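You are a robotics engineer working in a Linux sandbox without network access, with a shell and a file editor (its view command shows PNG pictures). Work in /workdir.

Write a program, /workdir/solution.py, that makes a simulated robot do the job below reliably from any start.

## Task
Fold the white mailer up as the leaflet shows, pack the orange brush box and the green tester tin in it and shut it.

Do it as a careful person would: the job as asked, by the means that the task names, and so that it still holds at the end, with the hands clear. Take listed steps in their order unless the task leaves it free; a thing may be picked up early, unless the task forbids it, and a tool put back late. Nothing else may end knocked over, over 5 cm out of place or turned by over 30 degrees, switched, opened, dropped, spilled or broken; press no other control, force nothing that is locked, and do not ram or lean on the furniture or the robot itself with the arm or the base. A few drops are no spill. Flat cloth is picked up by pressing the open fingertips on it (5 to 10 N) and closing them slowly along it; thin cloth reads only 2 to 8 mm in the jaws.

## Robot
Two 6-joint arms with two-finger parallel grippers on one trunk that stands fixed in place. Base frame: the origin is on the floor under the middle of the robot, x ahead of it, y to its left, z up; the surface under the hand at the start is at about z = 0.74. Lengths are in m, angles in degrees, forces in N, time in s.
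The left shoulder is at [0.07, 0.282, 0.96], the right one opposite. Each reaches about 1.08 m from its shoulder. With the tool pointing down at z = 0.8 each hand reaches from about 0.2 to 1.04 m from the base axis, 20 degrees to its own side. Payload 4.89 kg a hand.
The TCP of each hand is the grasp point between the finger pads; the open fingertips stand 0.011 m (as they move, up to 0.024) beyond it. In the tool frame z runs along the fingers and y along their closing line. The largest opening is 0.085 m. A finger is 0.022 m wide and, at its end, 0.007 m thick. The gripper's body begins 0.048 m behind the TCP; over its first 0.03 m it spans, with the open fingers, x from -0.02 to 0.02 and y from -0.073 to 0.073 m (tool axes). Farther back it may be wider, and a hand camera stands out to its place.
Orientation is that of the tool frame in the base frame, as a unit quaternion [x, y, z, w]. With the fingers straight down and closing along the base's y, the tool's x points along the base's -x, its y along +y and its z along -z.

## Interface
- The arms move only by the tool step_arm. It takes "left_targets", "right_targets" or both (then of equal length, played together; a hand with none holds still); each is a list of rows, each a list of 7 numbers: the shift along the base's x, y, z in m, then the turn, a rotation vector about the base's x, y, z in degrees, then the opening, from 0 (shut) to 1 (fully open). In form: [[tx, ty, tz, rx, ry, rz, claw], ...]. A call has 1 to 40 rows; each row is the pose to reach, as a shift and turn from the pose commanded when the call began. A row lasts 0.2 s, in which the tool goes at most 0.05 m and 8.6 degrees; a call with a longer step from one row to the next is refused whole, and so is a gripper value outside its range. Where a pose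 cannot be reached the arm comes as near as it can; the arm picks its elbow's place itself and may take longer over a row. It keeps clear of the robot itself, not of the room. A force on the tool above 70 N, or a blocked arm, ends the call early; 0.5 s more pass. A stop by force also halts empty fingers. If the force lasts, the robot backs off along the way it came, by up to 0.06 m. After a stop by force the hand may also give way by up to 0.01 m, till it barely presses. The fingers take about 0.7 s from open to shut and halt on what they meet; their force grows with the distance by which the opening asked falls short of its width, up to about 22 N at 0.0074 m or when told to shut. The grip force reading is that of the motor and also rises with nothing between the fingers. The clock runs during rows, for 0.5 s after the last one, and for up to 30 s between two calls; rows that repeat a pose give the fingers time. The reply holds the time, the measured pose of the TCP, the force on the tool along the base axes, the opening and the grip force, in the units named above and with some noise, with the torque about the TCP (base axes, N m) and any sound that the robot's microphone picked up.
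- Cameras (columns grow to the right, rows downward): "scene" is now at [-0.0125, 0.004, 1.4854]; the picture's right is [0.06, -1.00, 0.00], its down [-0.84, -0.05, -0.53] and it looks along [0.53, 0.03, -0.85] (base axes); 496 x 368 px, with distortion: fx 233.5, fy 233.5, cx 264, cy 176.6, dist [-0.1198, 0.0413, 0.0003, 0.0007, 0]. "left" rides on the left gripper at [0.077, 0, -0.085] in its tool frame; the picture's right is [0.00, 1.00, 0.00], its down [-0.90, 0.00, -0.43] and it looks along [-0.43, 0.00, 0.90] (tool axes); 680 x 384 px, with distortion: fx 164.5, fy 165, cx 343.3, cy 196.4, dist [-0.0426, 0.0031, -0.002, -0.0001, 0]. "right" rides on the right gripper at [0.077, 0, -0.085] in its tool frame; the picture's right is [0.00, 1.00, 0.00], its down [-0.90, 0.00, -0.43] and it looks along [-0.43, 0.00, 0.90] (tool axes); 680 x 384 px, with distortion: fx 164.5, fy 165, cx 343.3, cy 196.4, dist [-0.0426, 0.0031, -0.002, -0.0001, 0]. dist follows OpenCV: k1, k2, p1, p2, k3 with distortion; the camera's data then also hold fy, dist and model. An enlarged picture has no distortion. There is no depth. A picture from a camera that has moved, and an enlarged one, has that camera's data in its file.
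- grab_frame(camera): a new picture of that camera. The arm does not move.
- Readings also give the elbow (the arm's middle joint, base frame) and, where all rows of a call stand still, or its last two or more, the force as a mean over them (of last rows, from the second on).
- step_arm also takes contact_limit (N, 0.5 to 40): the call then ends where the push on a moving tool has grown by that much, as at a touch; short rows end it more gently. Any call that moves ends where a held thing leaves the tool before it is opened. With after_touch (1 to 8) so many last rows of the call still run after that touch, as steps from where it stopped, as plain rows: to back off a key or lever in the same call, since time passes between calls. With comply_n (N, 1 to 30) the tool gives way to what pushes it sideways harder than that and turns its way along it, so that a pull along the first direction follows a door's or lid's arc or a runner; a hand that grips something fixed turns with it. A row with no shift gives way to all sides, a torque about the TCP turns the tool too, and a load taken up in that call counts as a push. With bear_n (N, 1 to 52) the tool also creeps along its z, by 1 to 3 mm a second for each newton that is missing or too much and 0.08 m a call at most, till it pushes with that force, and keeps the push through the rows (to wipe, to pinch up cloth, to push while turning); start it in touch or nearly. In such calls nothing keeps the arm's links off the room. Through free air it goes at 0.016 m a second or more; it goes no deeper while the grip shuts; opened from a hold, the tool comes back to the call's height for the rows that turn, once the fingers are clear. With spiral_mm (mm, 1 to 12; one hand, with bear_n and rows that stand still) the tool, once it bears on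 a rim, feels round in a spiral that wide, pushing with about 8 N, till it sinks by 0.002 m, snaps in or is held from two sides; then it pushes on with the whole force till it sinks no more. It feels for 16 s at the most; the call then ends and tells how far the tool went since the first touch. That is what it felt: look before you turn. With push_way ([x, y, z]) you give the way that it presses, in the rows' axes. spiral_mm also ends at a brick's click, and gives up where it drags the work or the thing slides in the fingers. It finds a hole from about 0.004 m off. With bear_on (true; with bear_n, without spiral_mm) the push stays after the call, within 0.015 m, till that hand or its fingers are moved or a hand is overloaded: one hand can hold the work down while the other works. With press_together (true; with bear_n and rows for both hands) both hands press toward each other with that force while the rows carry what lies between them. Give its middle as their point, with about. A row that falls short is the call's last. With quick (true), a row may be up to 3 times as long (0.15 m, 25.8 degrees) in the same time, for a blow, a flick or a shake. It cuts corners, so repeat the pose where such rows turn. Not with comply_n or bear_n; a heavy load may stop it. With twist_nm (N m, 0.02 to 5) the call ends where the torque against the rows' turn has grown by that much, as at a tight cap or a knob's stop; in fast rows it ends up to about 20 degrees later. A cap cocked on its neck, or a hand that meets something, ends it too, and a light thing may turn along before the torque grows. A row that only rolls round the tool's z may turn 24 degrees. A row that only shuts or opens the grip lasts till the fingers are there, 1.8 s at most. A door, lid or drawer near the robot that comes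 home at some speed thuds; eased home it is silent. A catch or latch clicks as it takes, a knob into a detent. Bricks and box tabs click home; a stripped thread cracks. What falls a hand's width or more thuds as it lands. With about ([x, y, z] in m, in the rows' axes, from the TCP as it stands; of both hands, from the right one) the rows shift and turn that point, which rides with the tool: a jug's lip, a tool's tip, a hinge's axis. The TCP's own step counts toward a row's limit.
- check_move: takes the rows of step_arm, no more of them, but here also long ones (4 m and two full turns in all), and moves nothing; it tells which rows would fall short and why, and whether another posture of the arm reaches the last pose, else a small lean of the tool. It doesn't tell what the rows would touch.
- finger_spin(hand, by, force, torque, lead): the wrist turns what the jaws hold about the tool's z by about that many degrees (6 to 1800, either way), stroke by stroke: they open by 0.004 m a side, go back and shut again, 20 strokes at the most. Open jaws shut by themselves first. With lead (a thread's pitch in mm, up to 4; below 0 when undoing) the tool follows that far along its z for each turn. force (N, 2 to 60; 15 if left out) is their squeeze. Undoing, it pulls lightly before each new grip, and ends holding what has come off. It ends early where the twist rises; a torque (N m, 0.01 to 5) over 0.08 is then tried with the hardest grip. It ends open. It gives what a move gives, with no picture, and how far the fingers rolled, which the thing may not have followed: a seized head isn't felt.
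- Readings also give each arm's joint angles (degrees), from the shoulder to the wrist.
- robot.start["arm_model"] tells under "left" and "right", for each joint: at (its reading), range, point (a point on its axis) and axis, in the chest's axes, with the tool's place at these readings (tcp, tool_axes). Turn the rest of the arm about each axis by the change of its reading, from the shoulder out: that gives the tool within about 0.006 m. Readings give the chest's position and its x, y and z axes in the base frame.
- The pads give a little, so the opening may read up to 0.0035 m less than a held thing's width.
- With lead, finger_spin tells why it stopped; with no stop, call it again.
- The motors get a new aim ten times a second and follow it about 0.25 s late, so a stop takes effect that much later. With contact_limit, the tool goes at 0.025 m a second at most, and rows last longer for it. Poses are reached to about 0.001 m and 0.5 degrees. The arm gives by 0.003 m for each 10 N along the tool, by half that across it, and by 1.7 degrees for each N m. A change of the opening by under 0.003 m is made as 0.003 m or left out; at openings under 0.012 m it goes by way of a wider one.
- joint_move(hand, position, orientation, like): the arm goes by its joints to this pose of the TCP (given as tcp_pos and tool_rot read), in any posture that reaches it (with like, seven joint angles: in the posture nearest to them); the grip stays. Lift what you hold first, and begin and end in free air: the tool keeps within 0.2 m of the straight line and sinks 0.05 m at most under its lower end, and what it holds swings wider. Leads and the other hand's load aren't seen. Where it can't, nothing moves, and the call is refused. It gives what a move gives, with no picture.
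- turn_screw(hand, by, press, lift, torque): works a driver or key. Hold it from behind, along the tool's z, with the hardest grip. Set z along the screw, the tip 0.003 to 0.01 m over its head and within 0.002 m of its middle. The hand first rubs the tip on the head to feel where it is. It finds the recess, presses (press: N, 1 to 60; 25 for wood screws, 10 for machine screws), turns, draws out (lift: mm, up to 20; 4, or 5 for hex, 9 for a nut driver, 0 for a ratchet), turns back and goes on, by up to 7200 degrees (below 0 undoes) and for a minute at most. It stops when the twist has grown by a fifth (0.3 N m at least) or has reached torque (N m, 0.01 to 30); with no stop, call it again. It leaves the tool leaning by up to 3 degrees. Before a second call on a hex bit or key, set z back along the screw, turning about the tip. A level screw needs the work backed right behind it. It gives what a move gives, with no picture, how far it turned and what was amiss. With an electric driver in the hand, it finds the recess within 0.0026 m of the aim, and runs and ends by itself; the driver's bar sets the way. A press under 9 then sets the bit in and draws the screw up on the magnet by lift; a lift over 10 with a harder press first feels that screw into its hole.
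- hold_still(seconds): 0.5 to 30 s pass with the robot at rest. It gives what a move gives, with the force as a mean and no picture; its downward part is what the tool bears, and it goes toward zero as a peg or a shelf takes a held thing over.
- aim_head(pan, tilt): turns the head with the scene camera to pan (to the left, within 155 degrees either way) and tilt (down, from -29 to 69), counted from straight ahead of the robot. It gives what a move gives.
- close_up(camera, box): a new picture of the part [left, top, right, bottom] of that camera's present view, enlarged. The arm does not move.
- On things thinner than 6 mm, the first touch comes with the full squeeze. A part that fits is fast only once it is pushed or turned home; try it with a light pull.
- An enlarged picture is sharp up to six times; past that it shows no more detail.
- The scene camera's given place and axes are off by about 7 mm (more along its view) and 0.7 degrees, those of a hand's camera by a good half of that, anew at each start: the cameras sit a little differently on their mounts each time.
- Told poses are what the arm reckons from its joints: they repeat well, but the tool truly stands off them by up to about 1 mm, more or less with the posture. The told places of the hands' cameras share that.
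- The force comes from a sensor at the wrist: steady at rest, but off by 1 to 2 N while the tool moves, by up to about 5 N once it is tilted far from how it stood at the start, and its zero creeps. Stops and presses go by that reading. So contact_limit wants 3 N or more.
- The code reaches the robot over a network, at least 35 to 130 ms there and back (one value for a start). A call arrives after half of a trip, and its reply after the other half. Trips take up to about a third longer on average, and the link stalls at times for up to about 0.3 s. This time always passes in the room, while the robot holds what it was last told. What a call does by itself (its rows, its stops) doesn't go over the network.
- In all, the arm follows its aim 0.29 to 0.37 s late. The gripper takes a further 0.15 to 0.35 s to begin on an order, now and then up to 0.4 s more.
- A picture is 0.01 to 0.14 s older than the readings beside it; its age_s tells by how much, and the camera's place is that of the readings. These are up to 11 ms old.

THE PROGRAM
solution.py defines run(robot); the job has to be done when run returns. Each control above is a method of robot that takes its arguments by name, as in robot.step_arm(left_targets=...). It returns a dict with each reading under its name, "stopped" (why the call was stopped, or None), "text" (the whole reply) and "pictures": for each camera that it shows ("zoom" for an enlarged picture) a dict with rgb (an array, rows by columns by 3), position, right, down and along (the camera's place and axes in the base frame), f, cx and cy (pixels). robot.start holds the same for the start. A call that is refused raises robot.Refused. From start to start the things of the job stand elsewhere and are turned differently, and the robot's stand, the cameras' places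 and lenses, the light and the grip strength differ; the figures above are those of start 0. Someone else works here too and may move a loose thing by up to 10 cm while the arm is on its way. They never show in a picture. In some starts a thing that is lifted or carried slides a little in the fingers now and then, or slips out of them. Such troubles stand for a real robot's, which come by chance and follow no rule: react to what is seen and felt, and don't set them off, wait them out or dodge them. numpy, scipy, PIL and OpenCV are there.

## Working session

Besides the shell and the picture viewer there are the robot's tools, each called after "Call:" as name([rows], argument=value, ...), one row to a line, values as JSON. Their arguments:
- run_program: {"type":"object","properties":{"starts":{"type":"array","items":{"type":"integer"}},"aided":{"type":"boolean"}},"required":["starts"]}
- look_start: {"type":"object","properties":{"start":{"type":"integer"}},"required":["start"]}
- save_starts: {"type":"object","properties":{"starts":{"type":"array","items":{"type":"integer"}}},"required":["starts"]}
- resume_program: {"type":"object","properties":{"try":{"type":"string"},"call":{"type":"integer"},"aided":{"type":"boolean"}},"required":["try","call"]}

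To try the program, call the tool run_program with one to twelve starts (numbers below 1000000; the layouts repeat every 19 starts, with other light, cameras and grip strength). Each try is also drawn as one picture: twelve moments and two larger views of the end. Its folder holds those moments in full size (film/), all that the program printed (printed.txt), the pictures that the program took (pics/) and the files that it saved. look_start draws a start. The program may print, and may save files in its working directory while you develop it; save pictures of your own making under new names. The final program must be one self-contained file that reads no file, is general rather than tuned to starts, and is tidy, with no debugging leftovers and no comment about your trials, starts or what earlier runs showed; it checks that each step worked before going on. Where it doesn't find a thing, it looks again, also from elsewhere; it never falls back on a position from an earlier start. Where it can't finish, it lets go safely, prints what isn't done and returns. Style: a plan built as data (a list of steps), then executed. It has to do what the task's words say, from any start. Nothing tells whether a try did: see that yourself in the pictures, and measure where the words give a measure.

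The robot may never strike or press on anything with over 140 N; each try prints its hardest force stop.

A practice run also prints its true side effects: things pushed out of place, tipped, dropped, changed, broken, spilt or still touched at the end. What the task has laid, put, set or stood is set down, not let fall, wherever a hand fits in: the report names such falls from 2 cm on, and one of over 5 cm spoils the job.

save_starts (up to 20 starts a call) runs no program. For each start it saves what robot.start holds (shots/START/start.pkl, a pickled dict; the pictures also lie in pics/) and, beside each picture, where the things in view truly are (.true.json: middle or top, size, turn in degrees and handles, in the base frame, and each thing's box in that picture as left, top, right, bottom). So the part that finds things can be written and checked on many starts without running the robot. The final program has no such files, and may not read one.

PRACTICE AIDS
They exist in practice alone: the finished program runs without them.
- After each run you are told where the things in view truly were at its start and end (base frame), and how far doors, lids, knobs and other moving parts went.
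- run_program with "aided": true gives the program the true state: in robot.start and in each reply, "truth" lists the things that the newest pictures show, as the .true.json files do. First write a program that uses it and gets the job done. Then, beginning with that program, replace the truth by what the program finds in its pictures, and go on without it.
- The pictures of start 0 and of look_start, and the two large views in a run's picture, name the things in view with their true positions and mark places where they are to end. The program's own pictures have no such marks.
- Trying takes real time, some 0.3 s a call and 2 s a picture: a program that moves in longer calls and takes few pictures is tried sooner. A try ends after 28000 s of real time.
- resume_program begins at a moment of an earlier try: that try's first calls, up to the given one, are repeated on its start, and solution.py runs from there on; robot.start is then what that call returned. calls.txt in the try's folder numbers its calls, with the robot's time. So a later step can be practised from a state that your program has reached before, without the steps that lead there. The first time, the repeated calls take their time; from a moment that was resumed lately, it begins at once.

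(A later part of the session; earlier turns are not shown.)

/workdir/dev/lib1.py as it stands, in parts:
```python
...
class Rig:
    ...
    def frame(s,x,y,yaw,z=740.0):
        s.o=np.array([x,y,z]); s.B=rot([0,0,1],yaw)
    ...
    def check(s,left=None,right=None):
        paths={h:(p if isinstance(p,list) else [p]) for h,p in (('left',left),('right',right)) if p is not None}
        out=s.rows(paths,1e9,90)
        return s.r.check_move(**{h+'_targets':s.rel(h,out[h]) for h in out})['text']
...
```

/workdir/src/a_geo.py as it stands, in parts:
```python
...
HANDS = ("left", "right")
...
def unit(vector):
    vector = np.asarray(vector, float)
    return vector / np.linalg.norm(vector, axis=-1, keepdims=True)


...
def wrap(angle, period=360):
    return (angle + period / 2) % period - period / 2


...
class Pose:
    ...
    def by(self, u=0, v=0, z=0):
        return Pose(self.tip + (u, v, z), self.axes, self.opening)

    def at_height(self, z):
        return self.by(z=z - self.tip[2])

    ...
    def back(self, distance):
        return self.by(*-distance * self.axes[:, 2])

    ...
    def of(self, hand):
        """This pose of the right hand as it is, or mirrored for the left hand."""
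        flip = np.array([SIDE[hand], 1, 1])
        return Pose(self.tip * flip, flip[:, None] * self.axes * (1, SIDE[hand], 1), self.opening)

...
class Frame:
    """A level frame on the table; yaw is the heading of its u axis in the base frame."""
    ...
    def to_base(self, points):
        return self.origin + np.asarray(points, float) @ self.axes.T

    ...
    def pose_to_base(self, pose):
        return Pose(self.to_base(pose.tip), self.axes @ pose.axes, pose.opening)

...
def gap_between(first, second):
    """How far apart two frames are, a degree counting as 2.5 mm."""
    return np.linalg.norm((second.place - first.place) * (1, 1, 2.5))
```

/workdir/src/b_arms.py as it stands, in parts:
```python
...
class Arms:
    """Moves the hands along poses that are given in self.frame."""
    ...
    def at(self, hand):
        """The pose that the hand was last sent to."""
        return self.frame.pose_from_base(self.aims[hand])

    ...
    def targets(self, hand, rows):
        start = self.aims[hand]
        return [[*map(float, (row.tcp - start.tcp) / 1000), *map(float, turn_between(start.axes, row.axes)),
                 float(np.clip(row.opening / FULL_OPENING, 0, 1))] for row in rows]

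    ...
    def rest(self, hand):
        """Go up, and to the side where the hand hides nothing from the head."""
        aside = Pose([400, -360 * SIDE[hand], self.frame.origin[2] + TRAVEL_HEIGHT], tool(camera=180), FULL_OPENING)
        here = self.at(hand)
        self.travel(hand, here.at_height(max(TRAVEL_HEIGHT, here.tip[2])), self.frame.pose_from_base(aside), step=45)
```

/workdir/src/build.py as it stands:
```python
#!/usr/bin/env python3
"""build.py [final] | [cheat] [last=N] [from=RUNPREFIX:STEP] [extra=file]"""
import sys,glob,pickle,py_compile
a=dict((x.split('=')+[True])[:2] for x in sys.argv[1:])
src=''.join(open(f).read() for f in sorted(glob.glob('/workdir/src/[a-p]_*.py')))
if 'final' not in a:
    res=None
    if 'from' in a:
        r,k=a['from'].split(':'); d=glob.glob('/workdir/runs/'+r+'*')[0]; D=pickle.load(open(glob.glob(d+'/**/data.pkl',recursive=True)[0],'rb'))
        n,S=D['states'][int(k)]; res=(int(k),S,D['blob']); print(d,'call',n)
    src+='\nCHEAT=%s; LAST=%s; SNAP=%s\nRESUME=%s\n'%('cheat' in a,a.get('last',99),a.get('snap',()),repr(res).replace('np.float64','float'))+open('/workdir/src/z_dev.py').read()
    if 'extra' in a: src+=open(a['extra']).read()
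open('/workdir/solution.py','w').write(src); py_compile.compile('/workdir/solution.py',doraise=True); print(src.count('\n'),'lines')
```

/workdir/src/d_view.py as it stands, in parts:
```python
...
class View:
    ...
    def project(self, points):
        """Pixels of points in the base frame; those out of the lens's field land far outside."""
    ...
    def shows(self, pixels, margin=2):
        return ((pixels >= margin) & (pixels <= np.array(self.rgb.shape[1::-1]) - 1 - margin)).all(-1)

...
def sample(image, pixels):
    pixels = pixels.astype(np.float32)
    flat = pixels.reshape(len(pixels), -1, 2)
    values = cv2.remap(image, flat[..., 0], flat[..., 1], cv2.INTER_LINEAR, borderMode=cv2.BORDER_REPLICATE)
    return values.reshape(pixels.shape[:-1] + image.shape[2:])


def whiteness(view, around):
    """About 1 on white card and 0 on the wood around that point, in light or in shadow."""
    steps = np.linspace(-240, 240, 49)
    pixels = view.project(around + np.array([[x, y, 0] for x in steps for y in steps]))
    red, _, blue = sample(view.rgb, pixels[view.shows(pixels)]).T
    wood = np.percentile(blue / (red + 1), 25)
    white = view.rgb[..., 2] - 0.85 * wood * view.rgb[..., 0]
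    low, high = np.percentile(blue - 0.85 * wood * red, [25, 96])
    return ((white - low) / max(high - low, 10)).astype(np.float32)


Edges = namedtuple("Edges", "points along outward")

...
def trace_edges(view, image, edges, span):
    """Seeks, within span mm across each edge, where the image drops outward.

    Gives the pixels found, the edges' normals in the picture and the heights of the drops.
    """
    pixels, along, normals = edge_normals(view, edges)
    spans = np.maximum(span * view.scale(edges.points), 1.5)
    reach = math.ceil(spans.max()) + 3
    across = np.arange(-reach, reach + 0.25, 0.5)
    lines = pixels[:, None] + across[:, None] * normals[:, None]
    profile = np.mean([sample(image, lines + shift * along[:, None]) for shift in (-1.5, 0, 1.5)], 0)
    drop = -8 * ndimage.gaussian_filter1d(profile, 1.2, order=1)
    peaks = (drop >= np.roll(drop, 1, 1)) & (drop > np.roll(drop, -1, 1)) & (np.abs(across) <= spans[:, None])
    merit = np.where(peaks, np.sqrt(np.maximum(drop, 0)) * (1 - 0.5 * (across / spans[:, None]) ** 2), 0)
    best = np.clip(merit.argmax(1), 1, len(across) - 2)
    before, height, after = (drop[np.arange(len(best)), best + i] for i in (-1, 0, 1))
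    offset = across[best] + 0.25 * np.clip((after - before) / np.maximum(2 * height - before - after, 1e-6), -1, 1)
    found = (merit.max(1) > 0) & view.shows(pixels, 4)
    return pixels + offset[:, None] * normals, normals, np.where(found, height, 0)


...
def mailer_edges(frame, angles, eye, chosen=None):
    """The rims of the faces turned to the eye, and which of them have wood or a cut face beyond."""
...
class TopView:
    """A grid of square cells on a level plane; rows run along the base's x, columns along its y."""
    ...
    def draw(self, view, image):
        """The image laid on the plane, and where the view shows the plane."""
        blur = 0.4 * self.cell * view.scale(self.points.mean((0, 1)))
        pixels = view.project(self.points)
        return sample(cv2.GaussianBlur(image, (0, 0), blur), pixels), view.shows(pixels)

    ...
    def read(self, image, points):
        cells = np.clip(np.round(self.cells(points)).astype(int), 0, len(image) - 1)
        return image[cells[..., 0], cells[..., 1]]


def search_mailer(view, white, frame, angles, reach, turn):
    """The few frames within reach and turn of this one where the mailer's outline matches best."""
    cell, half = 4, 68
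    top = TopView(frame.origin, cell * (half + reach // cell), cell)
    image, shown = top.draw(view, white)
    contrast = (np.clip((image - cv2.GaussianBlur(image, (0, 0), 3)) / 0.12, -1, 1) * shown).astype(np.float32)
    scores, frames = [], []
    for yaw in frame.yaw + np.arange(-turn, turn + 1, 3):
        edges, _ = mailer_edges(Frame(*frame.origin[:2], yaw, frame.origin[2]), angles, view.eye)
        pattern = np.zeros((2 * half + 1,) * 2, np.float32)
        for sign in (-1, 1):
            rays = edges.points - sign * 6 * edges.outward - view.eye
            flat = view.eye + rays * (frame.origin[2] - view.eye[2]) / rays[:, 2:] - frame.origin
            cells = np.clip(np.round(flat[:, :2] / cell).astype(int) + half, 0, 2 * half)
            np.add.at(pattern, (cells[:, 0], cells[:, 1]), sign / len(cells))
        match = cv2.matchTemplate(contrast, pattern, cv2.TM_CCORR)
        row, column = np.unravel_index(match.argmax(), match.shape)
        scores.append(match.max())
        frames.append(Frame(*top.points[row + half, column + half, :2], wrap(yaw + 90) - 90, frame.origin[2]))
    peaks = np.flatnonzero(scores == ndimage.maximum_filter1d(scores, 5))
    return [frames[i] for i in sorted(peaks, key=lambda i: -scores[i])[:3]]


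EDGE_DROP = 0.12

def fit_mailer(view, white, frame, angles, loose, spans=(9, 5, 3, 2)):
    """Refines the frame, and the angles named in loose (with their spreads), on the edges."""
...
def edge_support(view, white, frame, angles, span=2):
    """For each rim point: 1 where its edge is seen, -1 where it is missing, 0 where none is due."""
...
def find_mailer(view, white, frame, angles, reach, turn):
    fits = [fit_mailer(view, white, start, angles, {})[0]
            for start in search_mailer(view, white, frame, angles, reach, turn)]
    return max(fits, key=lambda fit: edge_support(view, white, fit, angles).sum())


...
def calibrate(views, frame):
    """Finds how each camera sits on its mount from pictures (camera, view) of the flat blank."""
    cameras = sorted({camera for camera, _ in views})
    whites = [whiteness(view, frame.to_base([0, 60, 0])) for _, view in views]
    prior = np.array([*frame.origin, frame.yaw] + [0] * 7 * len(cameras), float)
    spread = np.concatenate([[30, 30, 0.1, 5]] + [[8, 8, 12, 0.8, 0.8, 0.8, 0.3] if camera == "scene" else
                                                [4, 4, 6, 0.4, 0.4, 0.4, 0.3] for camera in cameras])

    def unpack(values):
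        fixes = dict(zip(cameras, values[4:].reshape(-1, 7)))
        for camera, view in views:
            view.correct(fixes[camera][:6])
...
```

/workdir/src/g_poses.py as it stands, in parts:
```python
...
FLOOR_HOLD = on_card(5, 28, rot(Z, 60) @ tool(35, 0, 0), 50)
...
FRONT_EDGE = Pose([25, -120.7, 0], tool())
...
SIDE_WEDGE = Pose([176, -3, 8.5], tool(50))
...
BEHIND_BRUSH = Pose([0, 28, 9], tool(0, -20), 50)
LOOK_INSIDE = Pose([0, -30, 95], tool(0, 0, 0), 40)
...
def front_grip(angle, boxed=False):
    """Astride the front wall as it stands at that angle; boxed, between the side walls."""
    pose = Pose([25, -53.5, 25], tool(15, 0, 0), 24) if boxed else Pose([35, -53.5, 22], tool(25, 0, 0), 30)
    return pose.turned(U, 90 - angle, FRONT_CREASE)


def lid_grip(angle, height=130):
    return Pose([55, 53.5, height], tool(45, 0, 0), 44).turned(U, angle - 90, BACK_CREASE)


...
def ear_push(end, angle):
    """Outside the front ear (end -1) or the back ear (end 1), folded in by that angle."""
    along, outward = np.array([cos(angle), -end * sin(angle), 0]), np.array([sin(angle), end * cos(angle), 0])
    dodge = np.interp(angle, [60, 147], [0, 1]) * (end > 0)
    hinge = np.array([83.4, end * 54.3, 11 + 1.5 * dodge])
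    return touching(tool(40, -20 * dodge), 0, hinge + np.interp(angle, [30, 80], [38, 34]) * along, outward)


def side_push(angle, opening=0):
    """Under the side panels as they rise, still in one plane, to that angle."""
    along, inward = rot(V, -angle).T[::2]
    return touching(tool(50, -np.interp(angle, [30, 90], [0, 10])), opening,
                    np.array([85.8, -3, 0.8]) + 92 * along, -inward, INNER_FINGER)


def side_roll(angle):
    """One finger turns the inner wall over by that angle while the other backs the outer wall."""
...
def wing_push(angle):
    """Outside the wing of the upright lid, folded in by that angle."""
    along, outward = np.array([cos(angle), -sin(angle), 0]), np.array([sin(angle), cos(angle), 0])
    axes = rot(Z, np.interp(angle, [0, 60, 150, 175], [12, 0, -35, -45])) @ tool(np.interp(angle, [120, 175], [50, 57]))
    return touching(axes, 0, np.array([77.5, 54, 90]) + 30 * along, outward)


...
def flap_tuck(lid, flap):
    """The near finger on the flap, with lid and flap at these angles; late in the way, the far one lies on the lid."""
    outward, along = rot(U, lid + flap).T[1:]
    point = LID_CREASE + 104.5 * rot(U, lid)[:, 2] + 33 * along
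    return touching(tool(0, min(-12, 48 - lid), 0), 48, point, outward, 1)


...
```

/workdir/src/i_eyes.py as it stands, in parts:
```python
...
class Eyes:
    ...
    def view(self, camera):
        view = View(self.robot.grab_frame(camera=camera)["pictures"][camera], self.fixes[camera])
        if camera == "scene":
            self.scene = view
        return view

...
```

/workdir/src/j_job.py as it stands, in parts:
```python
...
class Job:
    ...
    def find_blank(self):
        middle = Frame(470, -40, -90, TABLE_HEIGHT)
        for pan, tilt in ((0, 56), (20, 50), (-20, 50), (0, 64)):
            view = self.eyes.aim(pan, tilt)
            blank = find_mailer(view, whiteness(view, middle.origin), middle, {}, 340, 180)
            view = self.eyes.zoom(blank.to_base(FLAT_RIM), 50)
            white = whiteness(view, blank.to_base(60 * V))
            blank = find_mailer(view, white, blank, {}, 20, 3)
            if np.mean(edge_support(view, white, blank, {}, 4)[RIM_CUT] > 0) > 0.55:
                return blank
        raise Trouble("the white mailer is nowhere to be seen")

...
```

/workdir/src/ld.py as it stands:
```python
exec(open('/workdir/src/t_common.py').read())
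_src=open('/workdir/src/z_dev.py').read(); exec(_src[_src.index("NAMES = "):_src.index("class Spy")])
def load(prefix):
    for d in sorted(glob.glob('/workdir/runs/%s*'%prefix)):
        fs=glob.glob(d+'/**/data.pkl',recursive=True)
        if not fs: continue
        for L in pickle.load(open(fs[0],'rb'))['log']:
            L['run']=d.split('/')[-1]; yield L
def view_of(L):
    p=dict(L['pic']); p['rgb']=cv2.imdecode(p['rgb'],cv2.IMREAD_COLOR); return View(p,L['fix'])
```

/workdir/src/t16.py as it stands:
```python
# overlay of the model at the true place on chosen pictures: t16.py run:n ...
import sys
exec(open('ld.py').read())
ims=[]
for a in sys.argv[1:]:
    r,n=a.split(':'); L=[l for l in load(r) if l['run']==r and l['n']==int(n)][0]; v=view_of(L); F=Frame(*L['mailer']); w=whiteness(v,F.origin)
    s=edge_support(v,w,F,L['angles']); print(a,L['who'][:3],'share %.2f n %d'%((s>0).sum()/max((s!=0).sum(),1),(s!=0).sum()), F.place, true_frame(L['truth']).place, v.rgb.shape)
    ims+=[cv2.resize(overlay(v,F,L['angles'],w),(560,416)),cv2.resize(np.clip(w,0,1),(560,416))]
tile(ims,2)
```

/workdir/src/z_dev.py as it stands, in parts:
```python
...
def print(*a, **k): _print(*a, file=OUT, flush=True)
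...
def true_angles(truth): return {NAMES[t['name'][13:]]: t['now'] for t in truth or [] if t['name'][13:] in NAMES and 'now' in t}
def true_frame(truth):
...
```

View /workdir/pics/m.png

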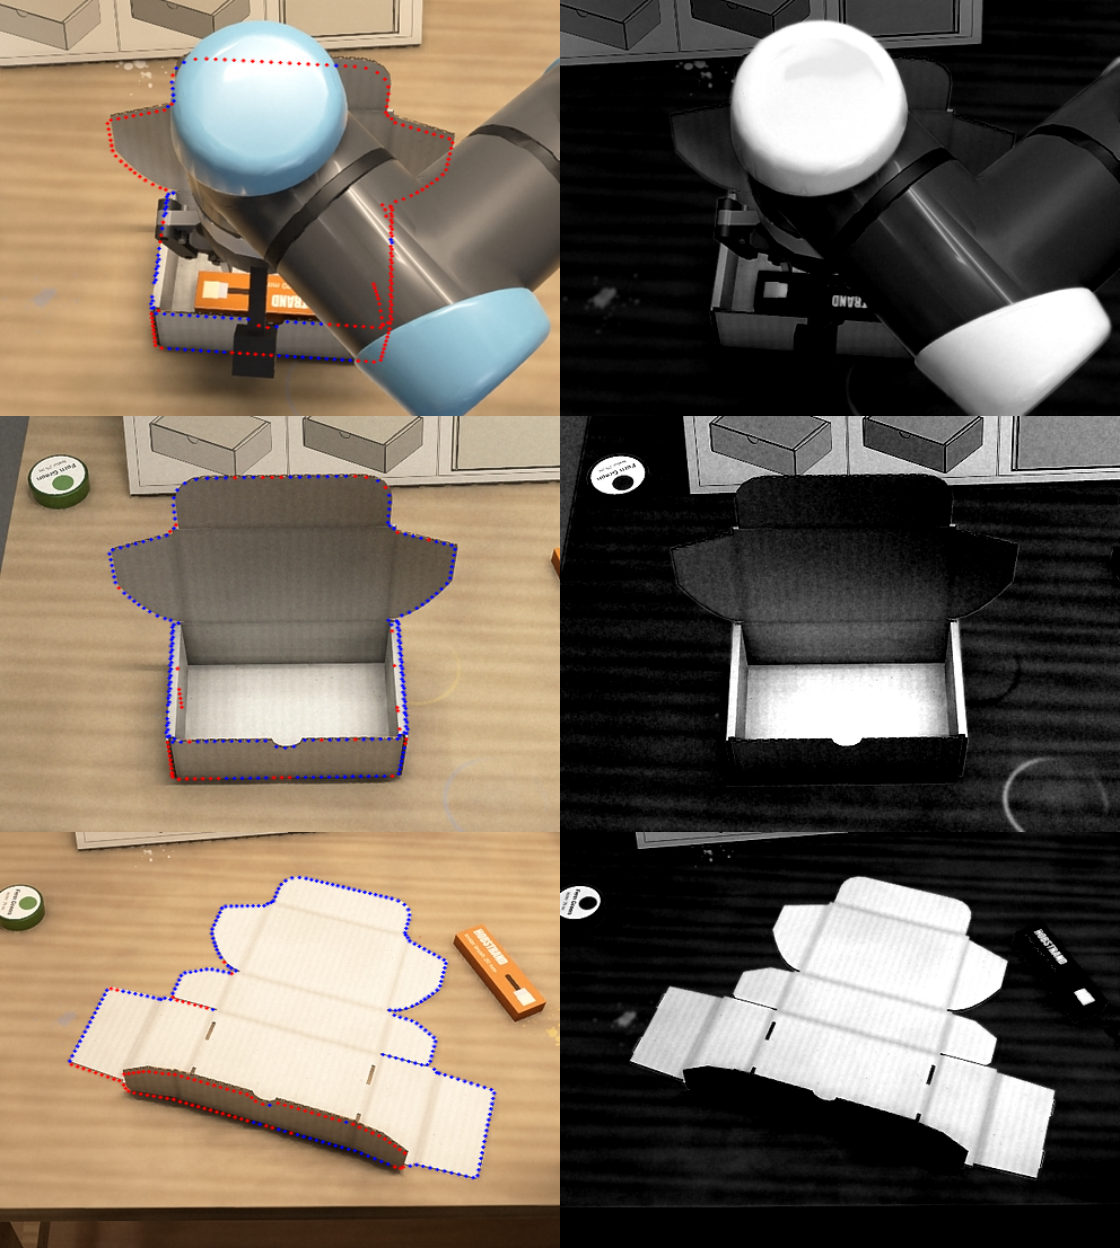

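```bash
cd /workdir/src; cat > t17.py <<'E'
exec(open('ld.py').read())
out=[]
for L in load('058'):
    if L['who'][1] not in('look','set_cameras') or L['n']>100: continue
    v=view_of(L); F=Frame(*L['mailer']); around=F.to_base(60*V)
    steps=np.linspace(-240,240,49); px=v.project(around+np.array([[x,y,0] for x in steps for y in steps])); r,g,b=sample(v.rgb,px[v.shows(px)]).T
    ratio=b/(r+1); wood=np.percentile(ratio,25); sel=np.abs(ratio-wood)<0.04; low,high=np.percentile(b-0.85*wood*r,[25,96]); R=np.median(r[sel])
    out.append((L['run'][4:],L['camera'],wood,R,(high-low)/R,(high-low)/R/(1-wood),(high-low)/R/wood))
import itertools
for k,g in itertools.groupby(sorted(out),key=lambda o:o[:2]):
    if k[1]!='right': print(k,np.median([o[2:] for o in g],0))
E
python3 t17.py
```

```text
('start10', 'left') [  0.62 188.28   0.41   1.08   0.65]
('start10', 'scene') [  0.58 135.45   0.39   0.94   0.67]
('start12', 'left') [  0.56 170.14   0.37   0.84   0.66]
('start12', 'scene') [  0.6  119.85   0.39   0.99   0.66]
('start14', 'left') [  0.57 183.53   0.35   0.8    0.62]
('start14', 'scene') [  0.55 137.99   0.35   0.8    0.64]
('start15', 'left') [  0.64 154.79   0.4    1.12   0.62]
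('start15', 'scene') [  0.61 135.99   0.38   0.97   0.62]
('start16', 'left') [  0.55 146.25   0.4    0.9    0.73]
('start16', 'scene') [  0.57 175.     0.36   0.84   0.64]
('start17', 'left') [  0.59 179.38   0.41   1.01   0.69]
('start17', 'scene') [  0.57 169.32   0.36   0.85   0.64]
('start18', 'left') [  0.63 193.09   0.46   1.23   0.73]
('start18', 'scene') [  0.59 151.39   0.39   0.96   0.66]
('start3', 'left') [  0.62 192.55   0.44   1.17   0.7 ]
('start3', 'scene') [  0.6  179.06   0.41   1.04   0.68]
('start4', 'left') [  0.64 224.08   0.44   1.2    0.68]
('start4', 'scene') [  0.57 207.79   0.39   0.92   0.68]
('start5', 'left') [  0.63 218.04   0.44   1.19   0.7 ]
('start5', 'scene') [  0.58 201.46   0.4    0.95   0.69]
('start8', 'left') [  0.63 175.9    0.39   1.04   0.62]
('start8', 'scene') [  0.6  147.18   0.4    1.     0.66]
('start9', 'left') [  0.76 183.24   0.44   1.82   0.58]
('start9', 'scene') [  0.66 186.34   0.41   1.18   0.62]
```

```bash
cd /workdir/src; cp d_view.py /tmp/d_view_old.py; python3 - <<'E'
s=open('d_view.py').read()
a=s.index('def whiteness('); b=s.index('Edges = namedtuple')
s=s[:a]+'''def card_cues(view, around):
    """Images that drop from card to the wood around that point: whiteness, and for shaded faces darkness and light."""
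    steps = np.linspace(-240, 240, 49)
    pixels = view.project(around + np.array([[x, y, 0] for x in steps for y in steps]))
    colours = sample(view.rgb, pixels[view.shows(pixels)]) + 1
    warmth = colours[:, 2] / colours[:, 0]
    red, green, blue = np.moveaxis(view.rgb / np.median(colours[np.abs(warmth - np.percentile(warmth, 25)) < 0.04], 0), -1, 0)
    return np.dstack([1.5 * (blue - 0.85 * red), -SHADE * green, SHADE * green]).astype(np.float32)


'''+s[b:]
s=s.replace('''    """Seeks, within span mm across each edge, where the image drops outward.
''','''    """Seeks, within span mm across each edge, where any channel of the image drops outward.
''')
s=s.replace('''    drop = -8 * ndimage.gaussian_filter1d(profile, 1.2, order=1)
''','''    drop = np.atleast_3d(-8 * ndimage.gaussian_filter1d(profile, 1.2, axis=1, order=1)).max(2)
''')
a=s.index('def search_mailer('); b=s.index('EDGE_DROP = ')
s=s[:a]+'''def search_mailer(view, cues, frame, angles, reach, turn):
    """The few frames within reach and turn of this one where the picture's lines run most like the mailer's."""
    cell, half = 4, 68
    top = TopView(frame.origin, cell * (half + reach // cell), cell)
    image, shown = top.draw(view, cues)
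    slopes = np.gradient(image, axis=0) + 1j * np.gradient(image, axis=1)
    lines = (slopes ** 2).sum(-1) * ndimage.binary_erosion(shown)
    lines = lines / (np.abs(lines) + 0.06 ** 2)
    lines = cv2.GaussianBlur(np.dstack([lines.real, lines.imag]).astype(np.float32), (0, 0), 0.8)

    def on_table(points):
        rays = points - view.eye
        return (view.eye + rays * (frame.origin[2] - view.eye[2]) / rays[:, 2:] - frame.origin)[:, :2]

    scores, frames = [], []
    for yaw in frame.yaw + np.arange(-turn, turn + 1, 3):
        edges, _ = mailer_edges(Frame(*frame.origin[:2], yaw, frame.origin[2]), angles, view.eye)
        places = on_table(edges.points)
        across = (unit(on_table(edges.points + edges.along) - places + 1e-9) @ (1j, -1)) ** 2
        pattern = np.zeros((2 * half + 1, 2 * half + 1, 2), np.float32)
        np.add.at(pattern, tuple(np.clip(np.round(places / cell).astype(int) + half, 0, 2 * half).T),
                  np.column_stack([across.real, across.imag]) / len(places))
        match = cv2.matchTemplate(lines, pattern, cv2.TM_CCORR)
        row, column = np.unravel_index(match.argmax(), match.shape)
        scores.append(match.max())
        frames.append(Frame(*top.points[row + half, column + half, :2], wrap(yaw + 90) - 90, frame.origin[2]))
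    peaks = np.flatnonzero(scores == ndimage.maximum_filter1d(scores, 5))
    return [frames[i] for i in sorted(peaks, key=lambda i: -scores[i])[:3]]


'''+s[b:]
s=s.replace('def card_cues','SHADE = 0.8\n\n\ndef card_cues')
s=s.replace('whites = [whiteness(view, frame.to_base([0, 60, 0])) for _, view in views]','whites = [card_cues(view, frame.to_base([0, 60, 0]))[..., :1] for _, view in views]')
s=s.replace('whiteness(view','card_cues(view')
s=s.replace("for start in search_mailer(view, white, frame, angles, reach, turn)]","for start in (frame, *search_mailer(view, white, frame, angles, reach, turn))]")
open('d_view.py','w').write(s)
E
cat > t18.py <<'E'
# offline: share at truth, fit error, search from a displaced prior
import sys
exec(open('ld.py').read())
from multiprocessing import Pool
cv2.setNumThreads(1)
Ls=[L for p in ('057','058') for L in load(p) if L['who'][1]=='look' and true_frame(L['truth'])]
Ls=[L for L in Ls if gap_between(Frame(*L['mailer']),true_frame(L['truth']))<25][::int(sys.argv[1])]
def f(L):
    v=view_of(L); F=true_frame(L['truth']); F=Frame(*F.place,L['mailer'][3]); w=card_cues(v,F.origin); an={**L['angles'],**true_angles(L['truth'])}
    G,A=fit_mailer(v,w,Frame(*L['mailer']),an,{n:4 for n in an if not n.endswith(('top','inner'))}); s=edge_support(v,w,G,A)
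    rng=np.random.default_rng(L['n']); d=rng.uniform(-1,1,3)*(70,70,20)
    H=find_mailer(v,w,Frame(*(F.place+d),F.origin[2]),an,110,30); s2=edge_support(v,w,H,an)
    bad=0
    for k in range(2):
        d=unit(rng.normal(size=2))*220; B=find_mailer(v,w,Frame(*(F.place+(*d,0)),F.origin[2]),an,110,30); s3=edge_support(v,w,B,an); n=mailer_edges(B,an,v.eye)[1].sum()
        if gap_between(B,F)>40: bad=max(bad,(s3>0).sum()/n)
    return L['run'][4:],L['n'],L['tag'][:14],L['who'][3],(G.place-F.place),(s>0).sum()/(s!=0).sum(),gap_between(H,F),bad
t=time.time(); R=Pool(2).map(f,Ls); print(len(R),time.time()-t)
E_=np.array([r[4] for r in R]); print('err rms',np.sqrt((E_**2).mean(0)),'mean',E_.mean(0),'p95',np.percentile(np.abs(E_),95,0))
for tag in sorted({r[2:4] for r in R}):
    q=[r for r in R if r[2:4]==tag]; print(tag,len(q),'share min %.2f med %.2f'%(min(r[5] for r in q),np.median([r[5] for r in q])),'maxerr',np.abs([r[4] for r in q]).max(0),'lost',sum(r[6]>8 for r in q),'false %.2f'%max(r[7] for r in q))
E
sed -i 's/whiteness(/card_cues(/g' j_job.py t16.py; timeout 550 python3 t18.py 2
```

```text
273 241.74703931808472
err rms [0.86 0.93 0.34] mean [ 0.19 -0.33  0.06] p95 [1.51 1.87 0.56]
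('fold in the le', 'approach') 10 share min 0.75 med 0.83 maxerr [0.89 1.39 0.27] lost 0 false 0.25
('fold in the le', 'is_folded') 5 share min 0.97 med 0.99 maxerr [0.94 0.46 0.65] lost 0 false 0.26
('fold in the le', 'prepare') 5 share min 0.99 med 1.00 maxerr [0.45 0.88 0.24] lost 0 false 0.21
('fold in the ri', 'approach') 3 share min 0.77 med 0.80 maxerr [0.45 0.47 0.2 ] lost 0 false 0.26
('fold in the ri', 'is_folded') 8 share min 0.94 med 0.99 maxerr [0.77 1.11 0.5 ] lost 0 false 0.29
('fold in the ri', 'prepare') 8 share min 0.94 med 0.99 maxerr [1.12 1.36 0.34] lost 0 false 0.24
('fold the left ', 'approach') 15 share min 0.85 med 0.99 maxerr [0.88 1.6  0.25] lost 0 false 0.54
('fold the left ', 'is_folded') 10 share min 0.97 med 0.98 maxerr [1.   1.01 0.44] lost 0 false 0.46
('fold the left ', 'prepare') 11 share min 0.81 med 0.98 maxerr [0.8  0.73 0.37] lost 0 false 0.43
('fold the right', 'approach') 3 share min 0.93 med 0.93 maxerr [0.37 1.18 0.18] lost 0 false 0.22
('fold the right', 'is_folded') 13 share min 0.92 med 0.98 maxerr [4.79 1.28 0.44] lost 0 false 0.51
('fold the right', 'prepare') 13 share min 0.93 med 0.98 maxerr [2.38 1.82 1.29] lost 0 false 0.55
('lift the lid', 'approach') 18 share min 0.67 med 0.80 maxerr [2.22 2.29 0.23] lost 0 false 0.19
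('lift the lid', 'is_folded') 4 share min 1.00 med 1.00 maxerr [1.15 0.51 0.25] lost 0 false 0.26
('lift the lid', 'prepare') 11 share min 1.00 med 1.00 maxerr [1.22 1.03 0.39] lost 0 false 0.20
('pack the brush', 'approach') 40 share min 0.53 med 0.69 maxerr [1.6  4.66 1.55] lost 6 false 0.61
('pack the brush', 'is_packed') 5 share min 0.93 med 0.98 maxerr [2.37 1.31 0.25] lost 0 false 0.23
('pack the brush', 'prepare') 15 share min 0.89 med 0.98 maxerr [5.41 1.11 0.5 ] lost 0 false 0.35
('pack the brush', 'put_in') 5 share min 0.88 med 0.99 maxerr [2.79 1.4  0.24] lost 0 false 0.15
('raise the fron', 'approach') 8 share min 0.77 med 0.92 maxerr [1.73 1.18 0.17] lost 0 false 0.19
('raise the fron', 'is_folded') 13 share min 0.94 med 0.99 maxerr [1.35 1.11 0.3 ] lost 0 false 0.17
('raise the fron', 'prepare') 13 share min 0.95 med 1.00 maxerr [1.5  1.12 0.39] lost 0 false 0.18
('stand the back', 'approach') 10 share min 0.84 med 0.98 maxerr [1.58 0.61 0.29] lost 0 false 0.25
('stand the back', 'is_folded') 10 share min 0.94 med 0.99 maxerr [1.37 1.39 0.42] lost 0 false 0.32
('stand the back', 'prepare') 17 share min 0.89 med 1.00 maxerr [1.72 1.94 0.59] lost 0 false 0.27
```

```bash
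cd /workdir; grep -E '^ *(108|109|110|111)[ :.]' runs/058_start12/calls.txt | cut -c1-420; grep -E '^ *(209|210)[ :.]' runs/058_start18/calls.txt | cut -c1-420;  grep -E '^ *(153|154|155)[ :.]' runs/058_start14/calls.txt | cut -c1-420; grep -h 'out of reach' runs/05[78]*/log.txt | cut -c1-20 | sort | uniq -c | sort -rn | head -3; grep -c 'out of reach' runs/05[78]*/log.txt | tr '\n' ' '; head -12 runs/058_start12/log.txt | cut -c1-150; head -6 runs/058_start4/log.txt | cut -c1-150; head -8 runs/058_start16/log.txt | cut -c1-150;  sed -n 1,15p src/t9.py | cut -c1-260
```

```text
108 194.7 s close_up
109 198.0 s step_arm
110 198.8 s step_arm
111 199.7 s step_arm
209 482.6 s step_arm
210 483.6 s step_arm
153 337.9 s step_arm
154 341.9 s step_arm
155 345.8 s step_arm
      1   !99 left hand out 
      1   !91 left hand out 
      1   !90 left hand out 
runs/057_start0/log.txt:0 runs/057_start1/log.txt:0 runs/057_start2/log.txt:0 runs/058_start10/log.txt:0 runs/058_start12/log.txt:12 runs/058_start14/log.txt:0 runs/058_start15/log.txt:0 runs/058_start16/log.txt:0 runs/058_start17/log.txt:0 runs/058_start18/log.txt:16 runs/058_start3/log.txt:2 runs/058_start4/log.txt:1 runs/058_start5/log.txt:0 runs/058_start8/log.txt:0 runs/058_start9/log.txt:1   find6 orang find [3.7 1.5 0.  0.9]
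  find7 green find [ 8.3  8.8 -1.5  0. ]
  find32 orang find [-2.1  3.9  0.   0.4]
  blank [436.4 129.5 -57.4] z 739.7 A [424.   8. -85.] C [472.   8. -90.]
0 #34 50s find the mailer and the  ok F1@26 
  find37 orang find [-2.1  3.8  0.   0.4]
  set down [0.3 0.4 5.9] [ 0.2 -0.2  0.5]
  set down [-1.   0.6  6.5] [ 0.6 -0.2  0.5]
  !82 STOP stopped in row 2 (left hand): the held thing left the tool; the comman ['act', 'raise_front', 'withdraw', 'move']
  look85 [ 0.6 -0.8 -0.4] moved 3  | front 86/None
1 #85 161s raise the front wall ok F8@77 Lfe -6
  find88 orang find [-2.   4.4 -0.3 -0.1]
  find6 orang find [ 1.7 12.4 -2.  -0.4]
  find7 green find [-0.3 23.2  0.5  0. ]
find the mailer and the things: the pictures of the blank do not agree
  find39 orang find [ 0.4 13.5 -2.   0.6]
  find40 green find [ 0.2 23.8  0.5  0. ]
  blank [ 469.3  -35.9 -108.3] z 740.1 A [472.   0. -85.] C [480.   0. -90.]
  find6 orang find [-4.5 11.9  0.  19.3]
  find7 green find [10.8  1.8  0.5  0. ]
  blank [ 363.7 -133.6 -117.3] z 740.4 A [368.  56. -90.] C [464.   8. -85.]
0 #34 50s find the mailer and the  ok F1@30 
  set down [ 0.  -0.   7.2] [ 0.8 -0.4 -0.6]
  !70 STOP stopped in row 2 (right hand): the held thing left the tool; the comma ['act', 'raise_front', 'withdraw', 'move']
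  look73 [ 0.5 -0.1  0.1] moved 2  | front 86/None
1 #73 146s raise the front wall ok F8@65 Rfe -8
from t_common import *
old={}
exec(open('/workdir/dev/arm.py').read().split("if __name__")[0],old)
for s,A,C in pickle.load(open('spots.pkl','rb')):
    o=[]; lows=[]; elb=[]
    for F,W in ((A,FLAT_WORK),(C,BOX_WORK)):
        F=Frame(*F,740)
        for i,(h,P) in enumerate(W):
            arm=old['Arm'](h); B=F.pose_to_base(P); R=Pose([400,-360*SIDE[h],975],tool(camera=180),85)
            arm.ik(R.tcp,R.axes); arm.ik(B.at_height(975).tcp,B.axes); q1=arm.q.copy(); q=arm.ik(B.tcp,B.axes); c=arm.caps()
            low=min(min(a[2],b[2])-r-740 for k,(a,b,r) in c.items() if k!='w3'); lows.append(low); elb.append(q[2])
            for qq in (q1,q):
                m=np.minimum(qq-arm.rng[:,0],arm.rng[:,1]-qq)
                if m.min()<5: o.append('%s%d%s j%d %.0f'%('A' if W is FLAT_WORK else 'C',i,h[0],m.argmin(),m.min()))
    print(s,'low %.0f (%d) elbow %.0f'%(min(lows),np.argmin(lows),max(elb)),o)
```

```bash
cd /workdir; ls runs/058_start14/film | tr '\n' ' '; python3 - <<'E'
from PIL import Image
import glob
ims=[]
for r,i in (('14',-3),('14',-2),('18',-3),('12',-4)):
    f=sorted(glob.glob('/workdir/runs/058_start%s/film/*'%r))[i]; print(f); ims.append(Image.open(f).convert('RGB').resize((560,420)))
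M=Image.new('RGB',(1120,840))
for k,i in enumerate(ims): M.paste(i,(560*(k%2),420*(k//2)))
M.save('/workdir/pics/m.png')
E
```

```text
00_0s.png 01_9s.png 02_36s.png 03_54s.png 04_77s.png 05_101s.png 06_132s.png 07_170s.png 08_218s.png 09_256s.png 10_325s.png 11_382s.png /workdir/runs/058_start14/film/09_256s.png
/workdir/runs/058_start14/film/10_325s.png
/workdir/runs/058_start18/film/09_379s.png
/workdir/runs/058_start12/film/08_136s.png
```

View /workdir/pics/m.png

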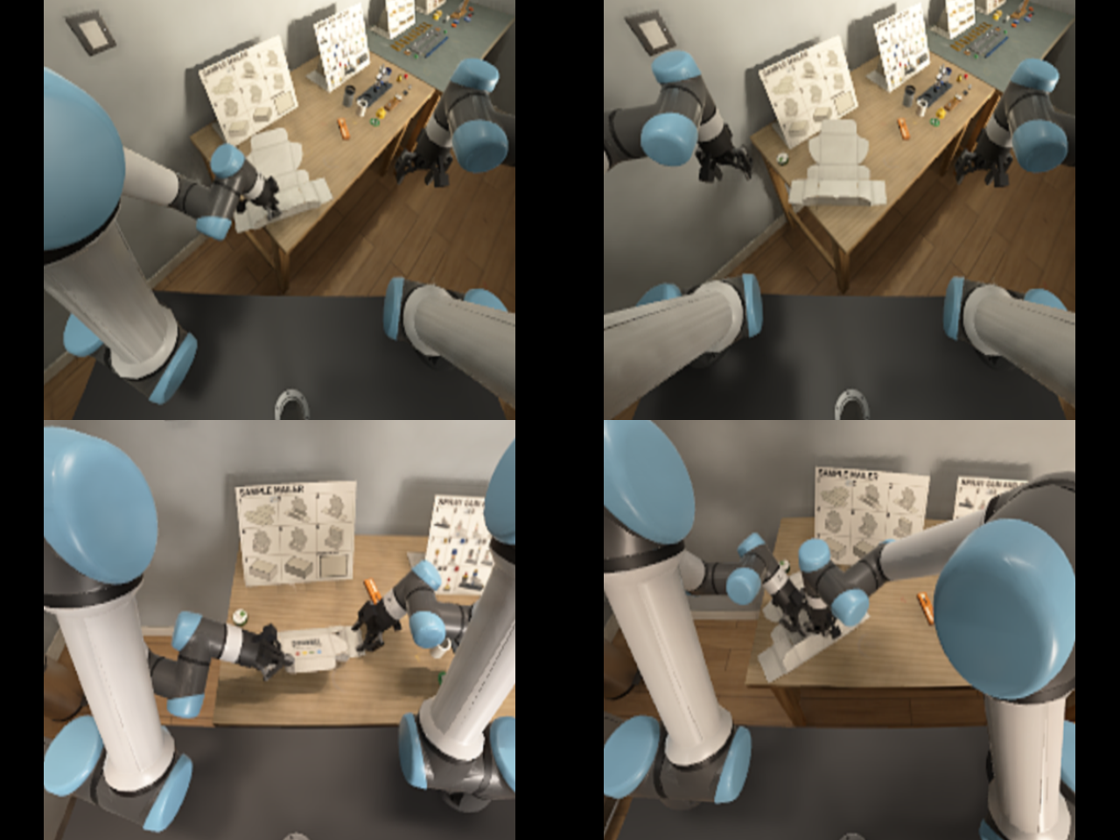

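```bash
cd /workdir/src; cat > x2.py <<'E'

def run(robot):
    arms = Arms(robot, 740); res = []
    for h in HANDS: arms.rest(h)
    poses = dict(side=SIDE_WEDGE.by(u=49, z=32), push60=side_push(60), roll150=side_roll(150), earf=ear_push(-1, -25).by(u=35, z=10), earb=ear_push(1, 150),
                 lidg=lid_grip(85).back(110), wing0=wing_push(-25).by(u=70, z=30), wing172=wing_push(172), fgrip=front_grip(85).by(u=100, v=-40, z=110),
                 fgrip0=front_grip(85), edge=FRONT_EDGE, floor=FLOOR_HOLD, tuck=flap_tuck(62, 108), inside=LOOK_INSIDE, brush=BEHIND_BRUSH.by(v=-60, z=90))
    for name, P in poses.items():
        for h in HANDS:
            for y, yaw in ((0, -90), (130, -60), (-130, -120), (130, -120), (-130, -60)):
                for high in (0, 1):
                    Q = P.of(h); Q = Q.at_height(235) if high else Q
                    rows = [Frame(x, y, yaw, 740).pose_to_base(Q) for x in range(560, 239, -10)]
                    rows = [rows[0].at_height(975)] + rows
                    r = robot.check_move(**{h + '_targets': arms.targets(h, rows)})
                    res.append((name, h, y, yaw, high, [(p.tcp, p.axes) for p in rows], r['text']))
    pickle.dump(res, open('check.pkl', 'wb'))
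E
./build.py extra=x2.py; cat ../dev/arm.py | head -60
```

```text
1834 lines
import pickle,numpy as np,math
from scipy.spatial.transform import Rotation as Rot
exec(open('/workdir/dev/lib1.py').read())
S=pickle.load(open('/workdir/shots/1/start.pkl','rb'))
IDX=[0,1,3,4,5,6]
class Arm:
    def __init__(s,h):
        m=S['arm_model'][h]; s.h=h
        s.q0=np.array(m['at'])[IDX]; s.pt=np.array(m['point'])[IDX]*1000+[0,0,960]; s.ax=np.array(m['axis'])[IDX]
        s.tcp=np.array(m['tcp'])*1000+[0,0,960]; s.R=Rot.from_matrix(np.array(m['tool_axes']).T).as_matrix(); s.q=s.q0.copy(); s.rng=np.array(m['range'])[IDX]
    def fk(s,q):
        R=np.eye(3); t=np.zeros(3); pts=[];axs=[]
        for i in range(6):
            p=R@s.pt[i]+t; a=R@unit(s.ax[i]); pts.append(p); axs.append(a)
            Q=rot(a,q[i]-s.q0[i]); R=Q@R; t=Q@(t-p)+p
        return R@s.tcp+t,R@s.R,np.array(pts),np.array(axs)
    def ik(s,p,R):
        p0,R0,_,_=s.fk(s.q); rv=Rot.from_matrix(R@R0.T).as_rotvec(); n=int(max(np.linalg.norm(rv)/0.15,np.linalg.norm(p-p0)/50))+1
        for j in range(1,n+1):
            pt=p0+(p-p0)*j/n; Rt=Rot.from_rotvec(rv*j/n).as_matrix()@R0
            for it in range(12):
                pc,Rc,pts,axs=s.fk(s.q)
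                e=np.r_[(pt-pc)/300,Rot.from_matrix(Rt@Rc.T).as_rotvec()]
                if np.abs(e).max()<1e-4: break
                J=np.vstack([np.cross(axs,pc-pts).T/300,axs.T])
                s.q=s.q+np.degrees(np.linalg.solve(J.T@J+1e-4*np.eye(6),J.T@e))
        return s.q
    def caps(s):
        p,R,pts,axs=s.fk(s.q); z=R[:,2]; wc=p-z*242; w1=pts[4]; d=unit(wc-w1)
        return {'w3':(wc-z*20,wc+z*90,42),'w2':(w1-d*20,wc,42),'w1':(pts[3]+unit(pts[3]-w1)*20,w1,42),'fore':(pts[2],pts[3],42),'upper':(pts[1],pts[2]+(pts[1]-pts[0]),58)}
def show(h,P,o=(425,33,740),yaw=-86,tag=''):
    A=Arm(h); B=rot([0,0,1],yaw); R=B@P.R; p=np.array(o)+B@P.p-R[:,2]*reach(P.w)
    q=A.ik(p,R); c=A.caps()
    low=min(((min(a[2],b[2])-r-740,k,(a if a[2]<b[2] else b)[:2]) for k,(a,b,r) in c.items() if k!='w3'),key=lambda t:t[0])
    allp=np.array([x for k in ('w3','w2','w1') for x in c[k][:2]])
    print(tag,h,'q',np.round(q),'low %.0f %s'%low[:2],np.round(low[2]),'x %.0f..%.0f'%(allp[:,0].min()-42,allp[:,0].max()+42), 'LIMIT' if ((q<A.rng[:,0])|(q>A.rng[:,1])).any() else '')
if __name__=='__main__':
    for az in (0,-10,-20,-30):
        for t in (50,58,65):
            show('right',Pose([130,235,12],lean(az,t)),tag='%d %d'%(az,t))
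    show('right',Pose([150,172,8.5],tool(50,0,-90)))
    for az in (0,-15,-30):
      show('right',Pose([210,0,8.5],lean(az,50)),tag='side %d'%az)
      show('left',Pose([-210,0,8.5],lean(180-az,50)),tag='side %d'%az)
```

Call:
run_program(starts=[0], aided=true)

```text
start 0: the program ran to its end; ended at 33 s after 302 calls; force stops 0; side effects: none; picture: runs/059_start0/film.png
truly, at the start (base frame, m): white mailer middle [0.388, 0.047, 0.741], turned -97.0 degrees; orange brush box middle [0.485, -0.24, 0.748], turned -40.0 degrees; white mailer inside top [0.392, 0.047, 0.742], turned -97.0 degrees; green tester tin middle [0.537, 0.221, 0.748], turned 90.0 degrees; white mailer right lid wing middle [0.536, -0.07, 0.741], turned to 0.0 degrees (shut 90.0, open 0.0); white mailer right back ear middle [0.453, -0.069, 0.741], turned to 0.0 degrees (shut 90.0, open 0.0); white mailer left lid wing middle [0.561, 0.123, 0.741], turned to 0.0 degrees (shut 90.0, open 0.0); white mailer tuck flap middle [0.622, 0.017, 0.741], turned to -0.0 degrees (shut 90.0, open 0.0); white mailer lid middle [0.547, 0.027, 0.741], turned to -0.0 degrees (shut 90.0, open 0.0); white mailer right inner wall middle [0.366, -0.122, 0.741], turned to 0.0 degrees (shut 90.0, open 0.0); white mailer right wall top middle [0.37, -0.094, 0.741], turned to 0.0 degrees (shut 90.0, open 0.0); white mailer left back ear middle [0.48, 0.143, 0.741], turned to 0.0 degrees (shut 90.0, open 0.0); white mailer right outer wall middle [0.374, -0.065, 0.741], turned to -0.0 degrees (shut 90.0, open 0.0); grey outer cup middle [0.525, -0.435, 0.772], turned -90.0 degrees; mailer leaflet middle [0.818, 0.009, 0.873], turned -91.0 degrees; white mailer left inner wall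 middle [0.41, 0.217, 0.741], turned to 0.0 degrees (shut 90.0, open 0.0)
truly, at the end (base frame, m): white mailer middle [0.388, 0.047, 0.741], turned -97.0 degrees; orange brush box middle [0.485, -0.24, 0.748], turned -40.0 degrees; white mailer inside top [0.392, 0.047, 0.742], turned -97.0 degrees; green tester tin middle [0.537, 0.221, 0.748], turned 90.0 degrees; white cup liner middle [0.435, -0.43, 0.769], turned -90.0 degrees; green strainer middle [0.345, -0.435, 0.751], turned -90.0 degrees; grey outer cup middle [0.525, -0.435, 0.772], turned -90.0 degrees; yellow cup lid middle [0.355, -0.51, 0.758], turned -90.0 degrees; white mailer left inner wall middle [0.41, 0.217, 0.741], turned to 0.0 degrees (shut 90.0, open 0.0); white mailer left wall top middle [0.407, 0.188, 0.741], turned to 0.0 degrees (shut 90.0, open 0.0); white mailer left outer wall middle [0.403, 0.159, 0.741], turned to -0.0 degrees (shut 90.0, open 0.0); white mailer left front ear middle [0.324, 0.163, 0.741], turned to -0.0 degrees (shut 90.0, open 0.0); needle spring middle [0.35, -0.585, 0.758], turned -90.0 degrees; white mailer left back ear middle [0.48, 0.143, 0.741], turned to 0.0 degrees (shut 90.0, open 0.0); black cup collar middle [0.575, -0.53, 0.748], turned 90.0 degrees; white mailer right inner wall middle [0.366, -0.122, 0.741], turned to 0.0 degrees (shut 90.0, open 0.0)
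truly, parts that move: white mailer right lid wing turns from 90 (shut) to 0 (open) degrees: 0 at the start, 0 to 0 on the way, 0 at the end; white mailer right back ear turns from 90 (shut) to 0 (open) degrees: 0 at the start, 0 to 0 on the way, 0 at the end; white mailer left lid wing turns from 90 (shut) to 0 (open) degrees: 0 at the start, 0 to 0 on the way, 0 at the end; white mailer tuck flap turns from 90 (shut) to 0 (open) degrees: -0 at the start, -0 to -0 on the way, -0 at the end; white mailer lid turns from 90 (shut) to 0 (open) degrees: -0 at the start, -0 to -0 on the way, -0 at the end; white mailer right inner wall turns from 90 (shut) to 0 (open) degrees: 0 at the start, 0 to 0 on the way, 0 at the end; white mailer right wall top turns from 90 (shut) to 0 (open) degrees: 0 at the start, 0 to 0 on the way, 0 at the end; white mailer left back ear turns from 90 (shut) to 0 (open) degrees: 0 at the start, 0 to 0 on the way, 0 at the end
```

```bash
cd /workdir/src; python3 - <<'E'
import pickle,re,collections,numpy as np
R=pickle.load(open('/workdir/runs/059_start0/check.pkl','rb'))
t=[r for r in R if r[0]=='earf'][1][6]; print(t[:900]); print('...',t[-300:])
S=pickle.load(open('/workdir/shots/1/start.pkl','rb')); np.set_printoptions(precision=3,suppress=True,linewidth=200)
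for h in ('left','right'):
    m=S['arm_model'][h]; print(h,m['at'],m['range']); print(np.c_[m['point'],m['axis']] if h=='left' else m['point'][0], m['tcp'])
E
```

```text
left hand would fall short: row 32, 33, 34 (row 32: the arm would meet the robot's body; short by 0.009 m and 0.0 degrees; no clear posture reaches the last pose from here; it does with the tool turned by [11.0, 8.0, -7.0] degrees about the base axes)
... left hand would fall short: row 32, 33, 34 (row 32: the arm would meet the robot's body; short by 0.009 m and 0.0 degrees; no clear posture reaches the last pose from here; it does with the tool turned by [11.0, 8.0, -7.0] degrees about the base axes)
left [-10.52, 18.5, 0.0, 80.38, 98.86, 90.0, -10.51] [[-170.0, 170.0], [-95.0, 112.0], [0.0, 0.0], [2.0, 164.0], [-66.0, 273.0], [-170.0, 170.0], [-175.0, 175.0]]
[[ 0.06   0.42   0.     0.     0.    -1.   ]
 [ 0.085  0.284  0.    -0.182  0.983  0.   ]
 [ 0.085  0.284  0.     0.     0.     0.   ]
 [ 0.194  0.438  0.403 -0.182  0.983  0.   ]
 [ 0.575  0.508  0.343  0.182 -0.983  0.   ]
 [ 0.598  0.384  0.343  0.983  0.182 -0.   ]
 [ 0.696  0.402  0.242  0.     0.     1.   ]] [0.6961, 0.4018, 0.1005]
right [3.42, 20.54, 0.0, 83.67, 104.19, 89.99, 3.4] [[-170.0, 170.0], [-95.0, 112.0], [0.0, 0.0], [2.0, 164.0], [-66.0, 273.0], [-170.0, 170.0], [-175.0, 175.0]]
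[0.06, -0.42, 0.0] [0.6799, -0.2487, 0.0596]
```

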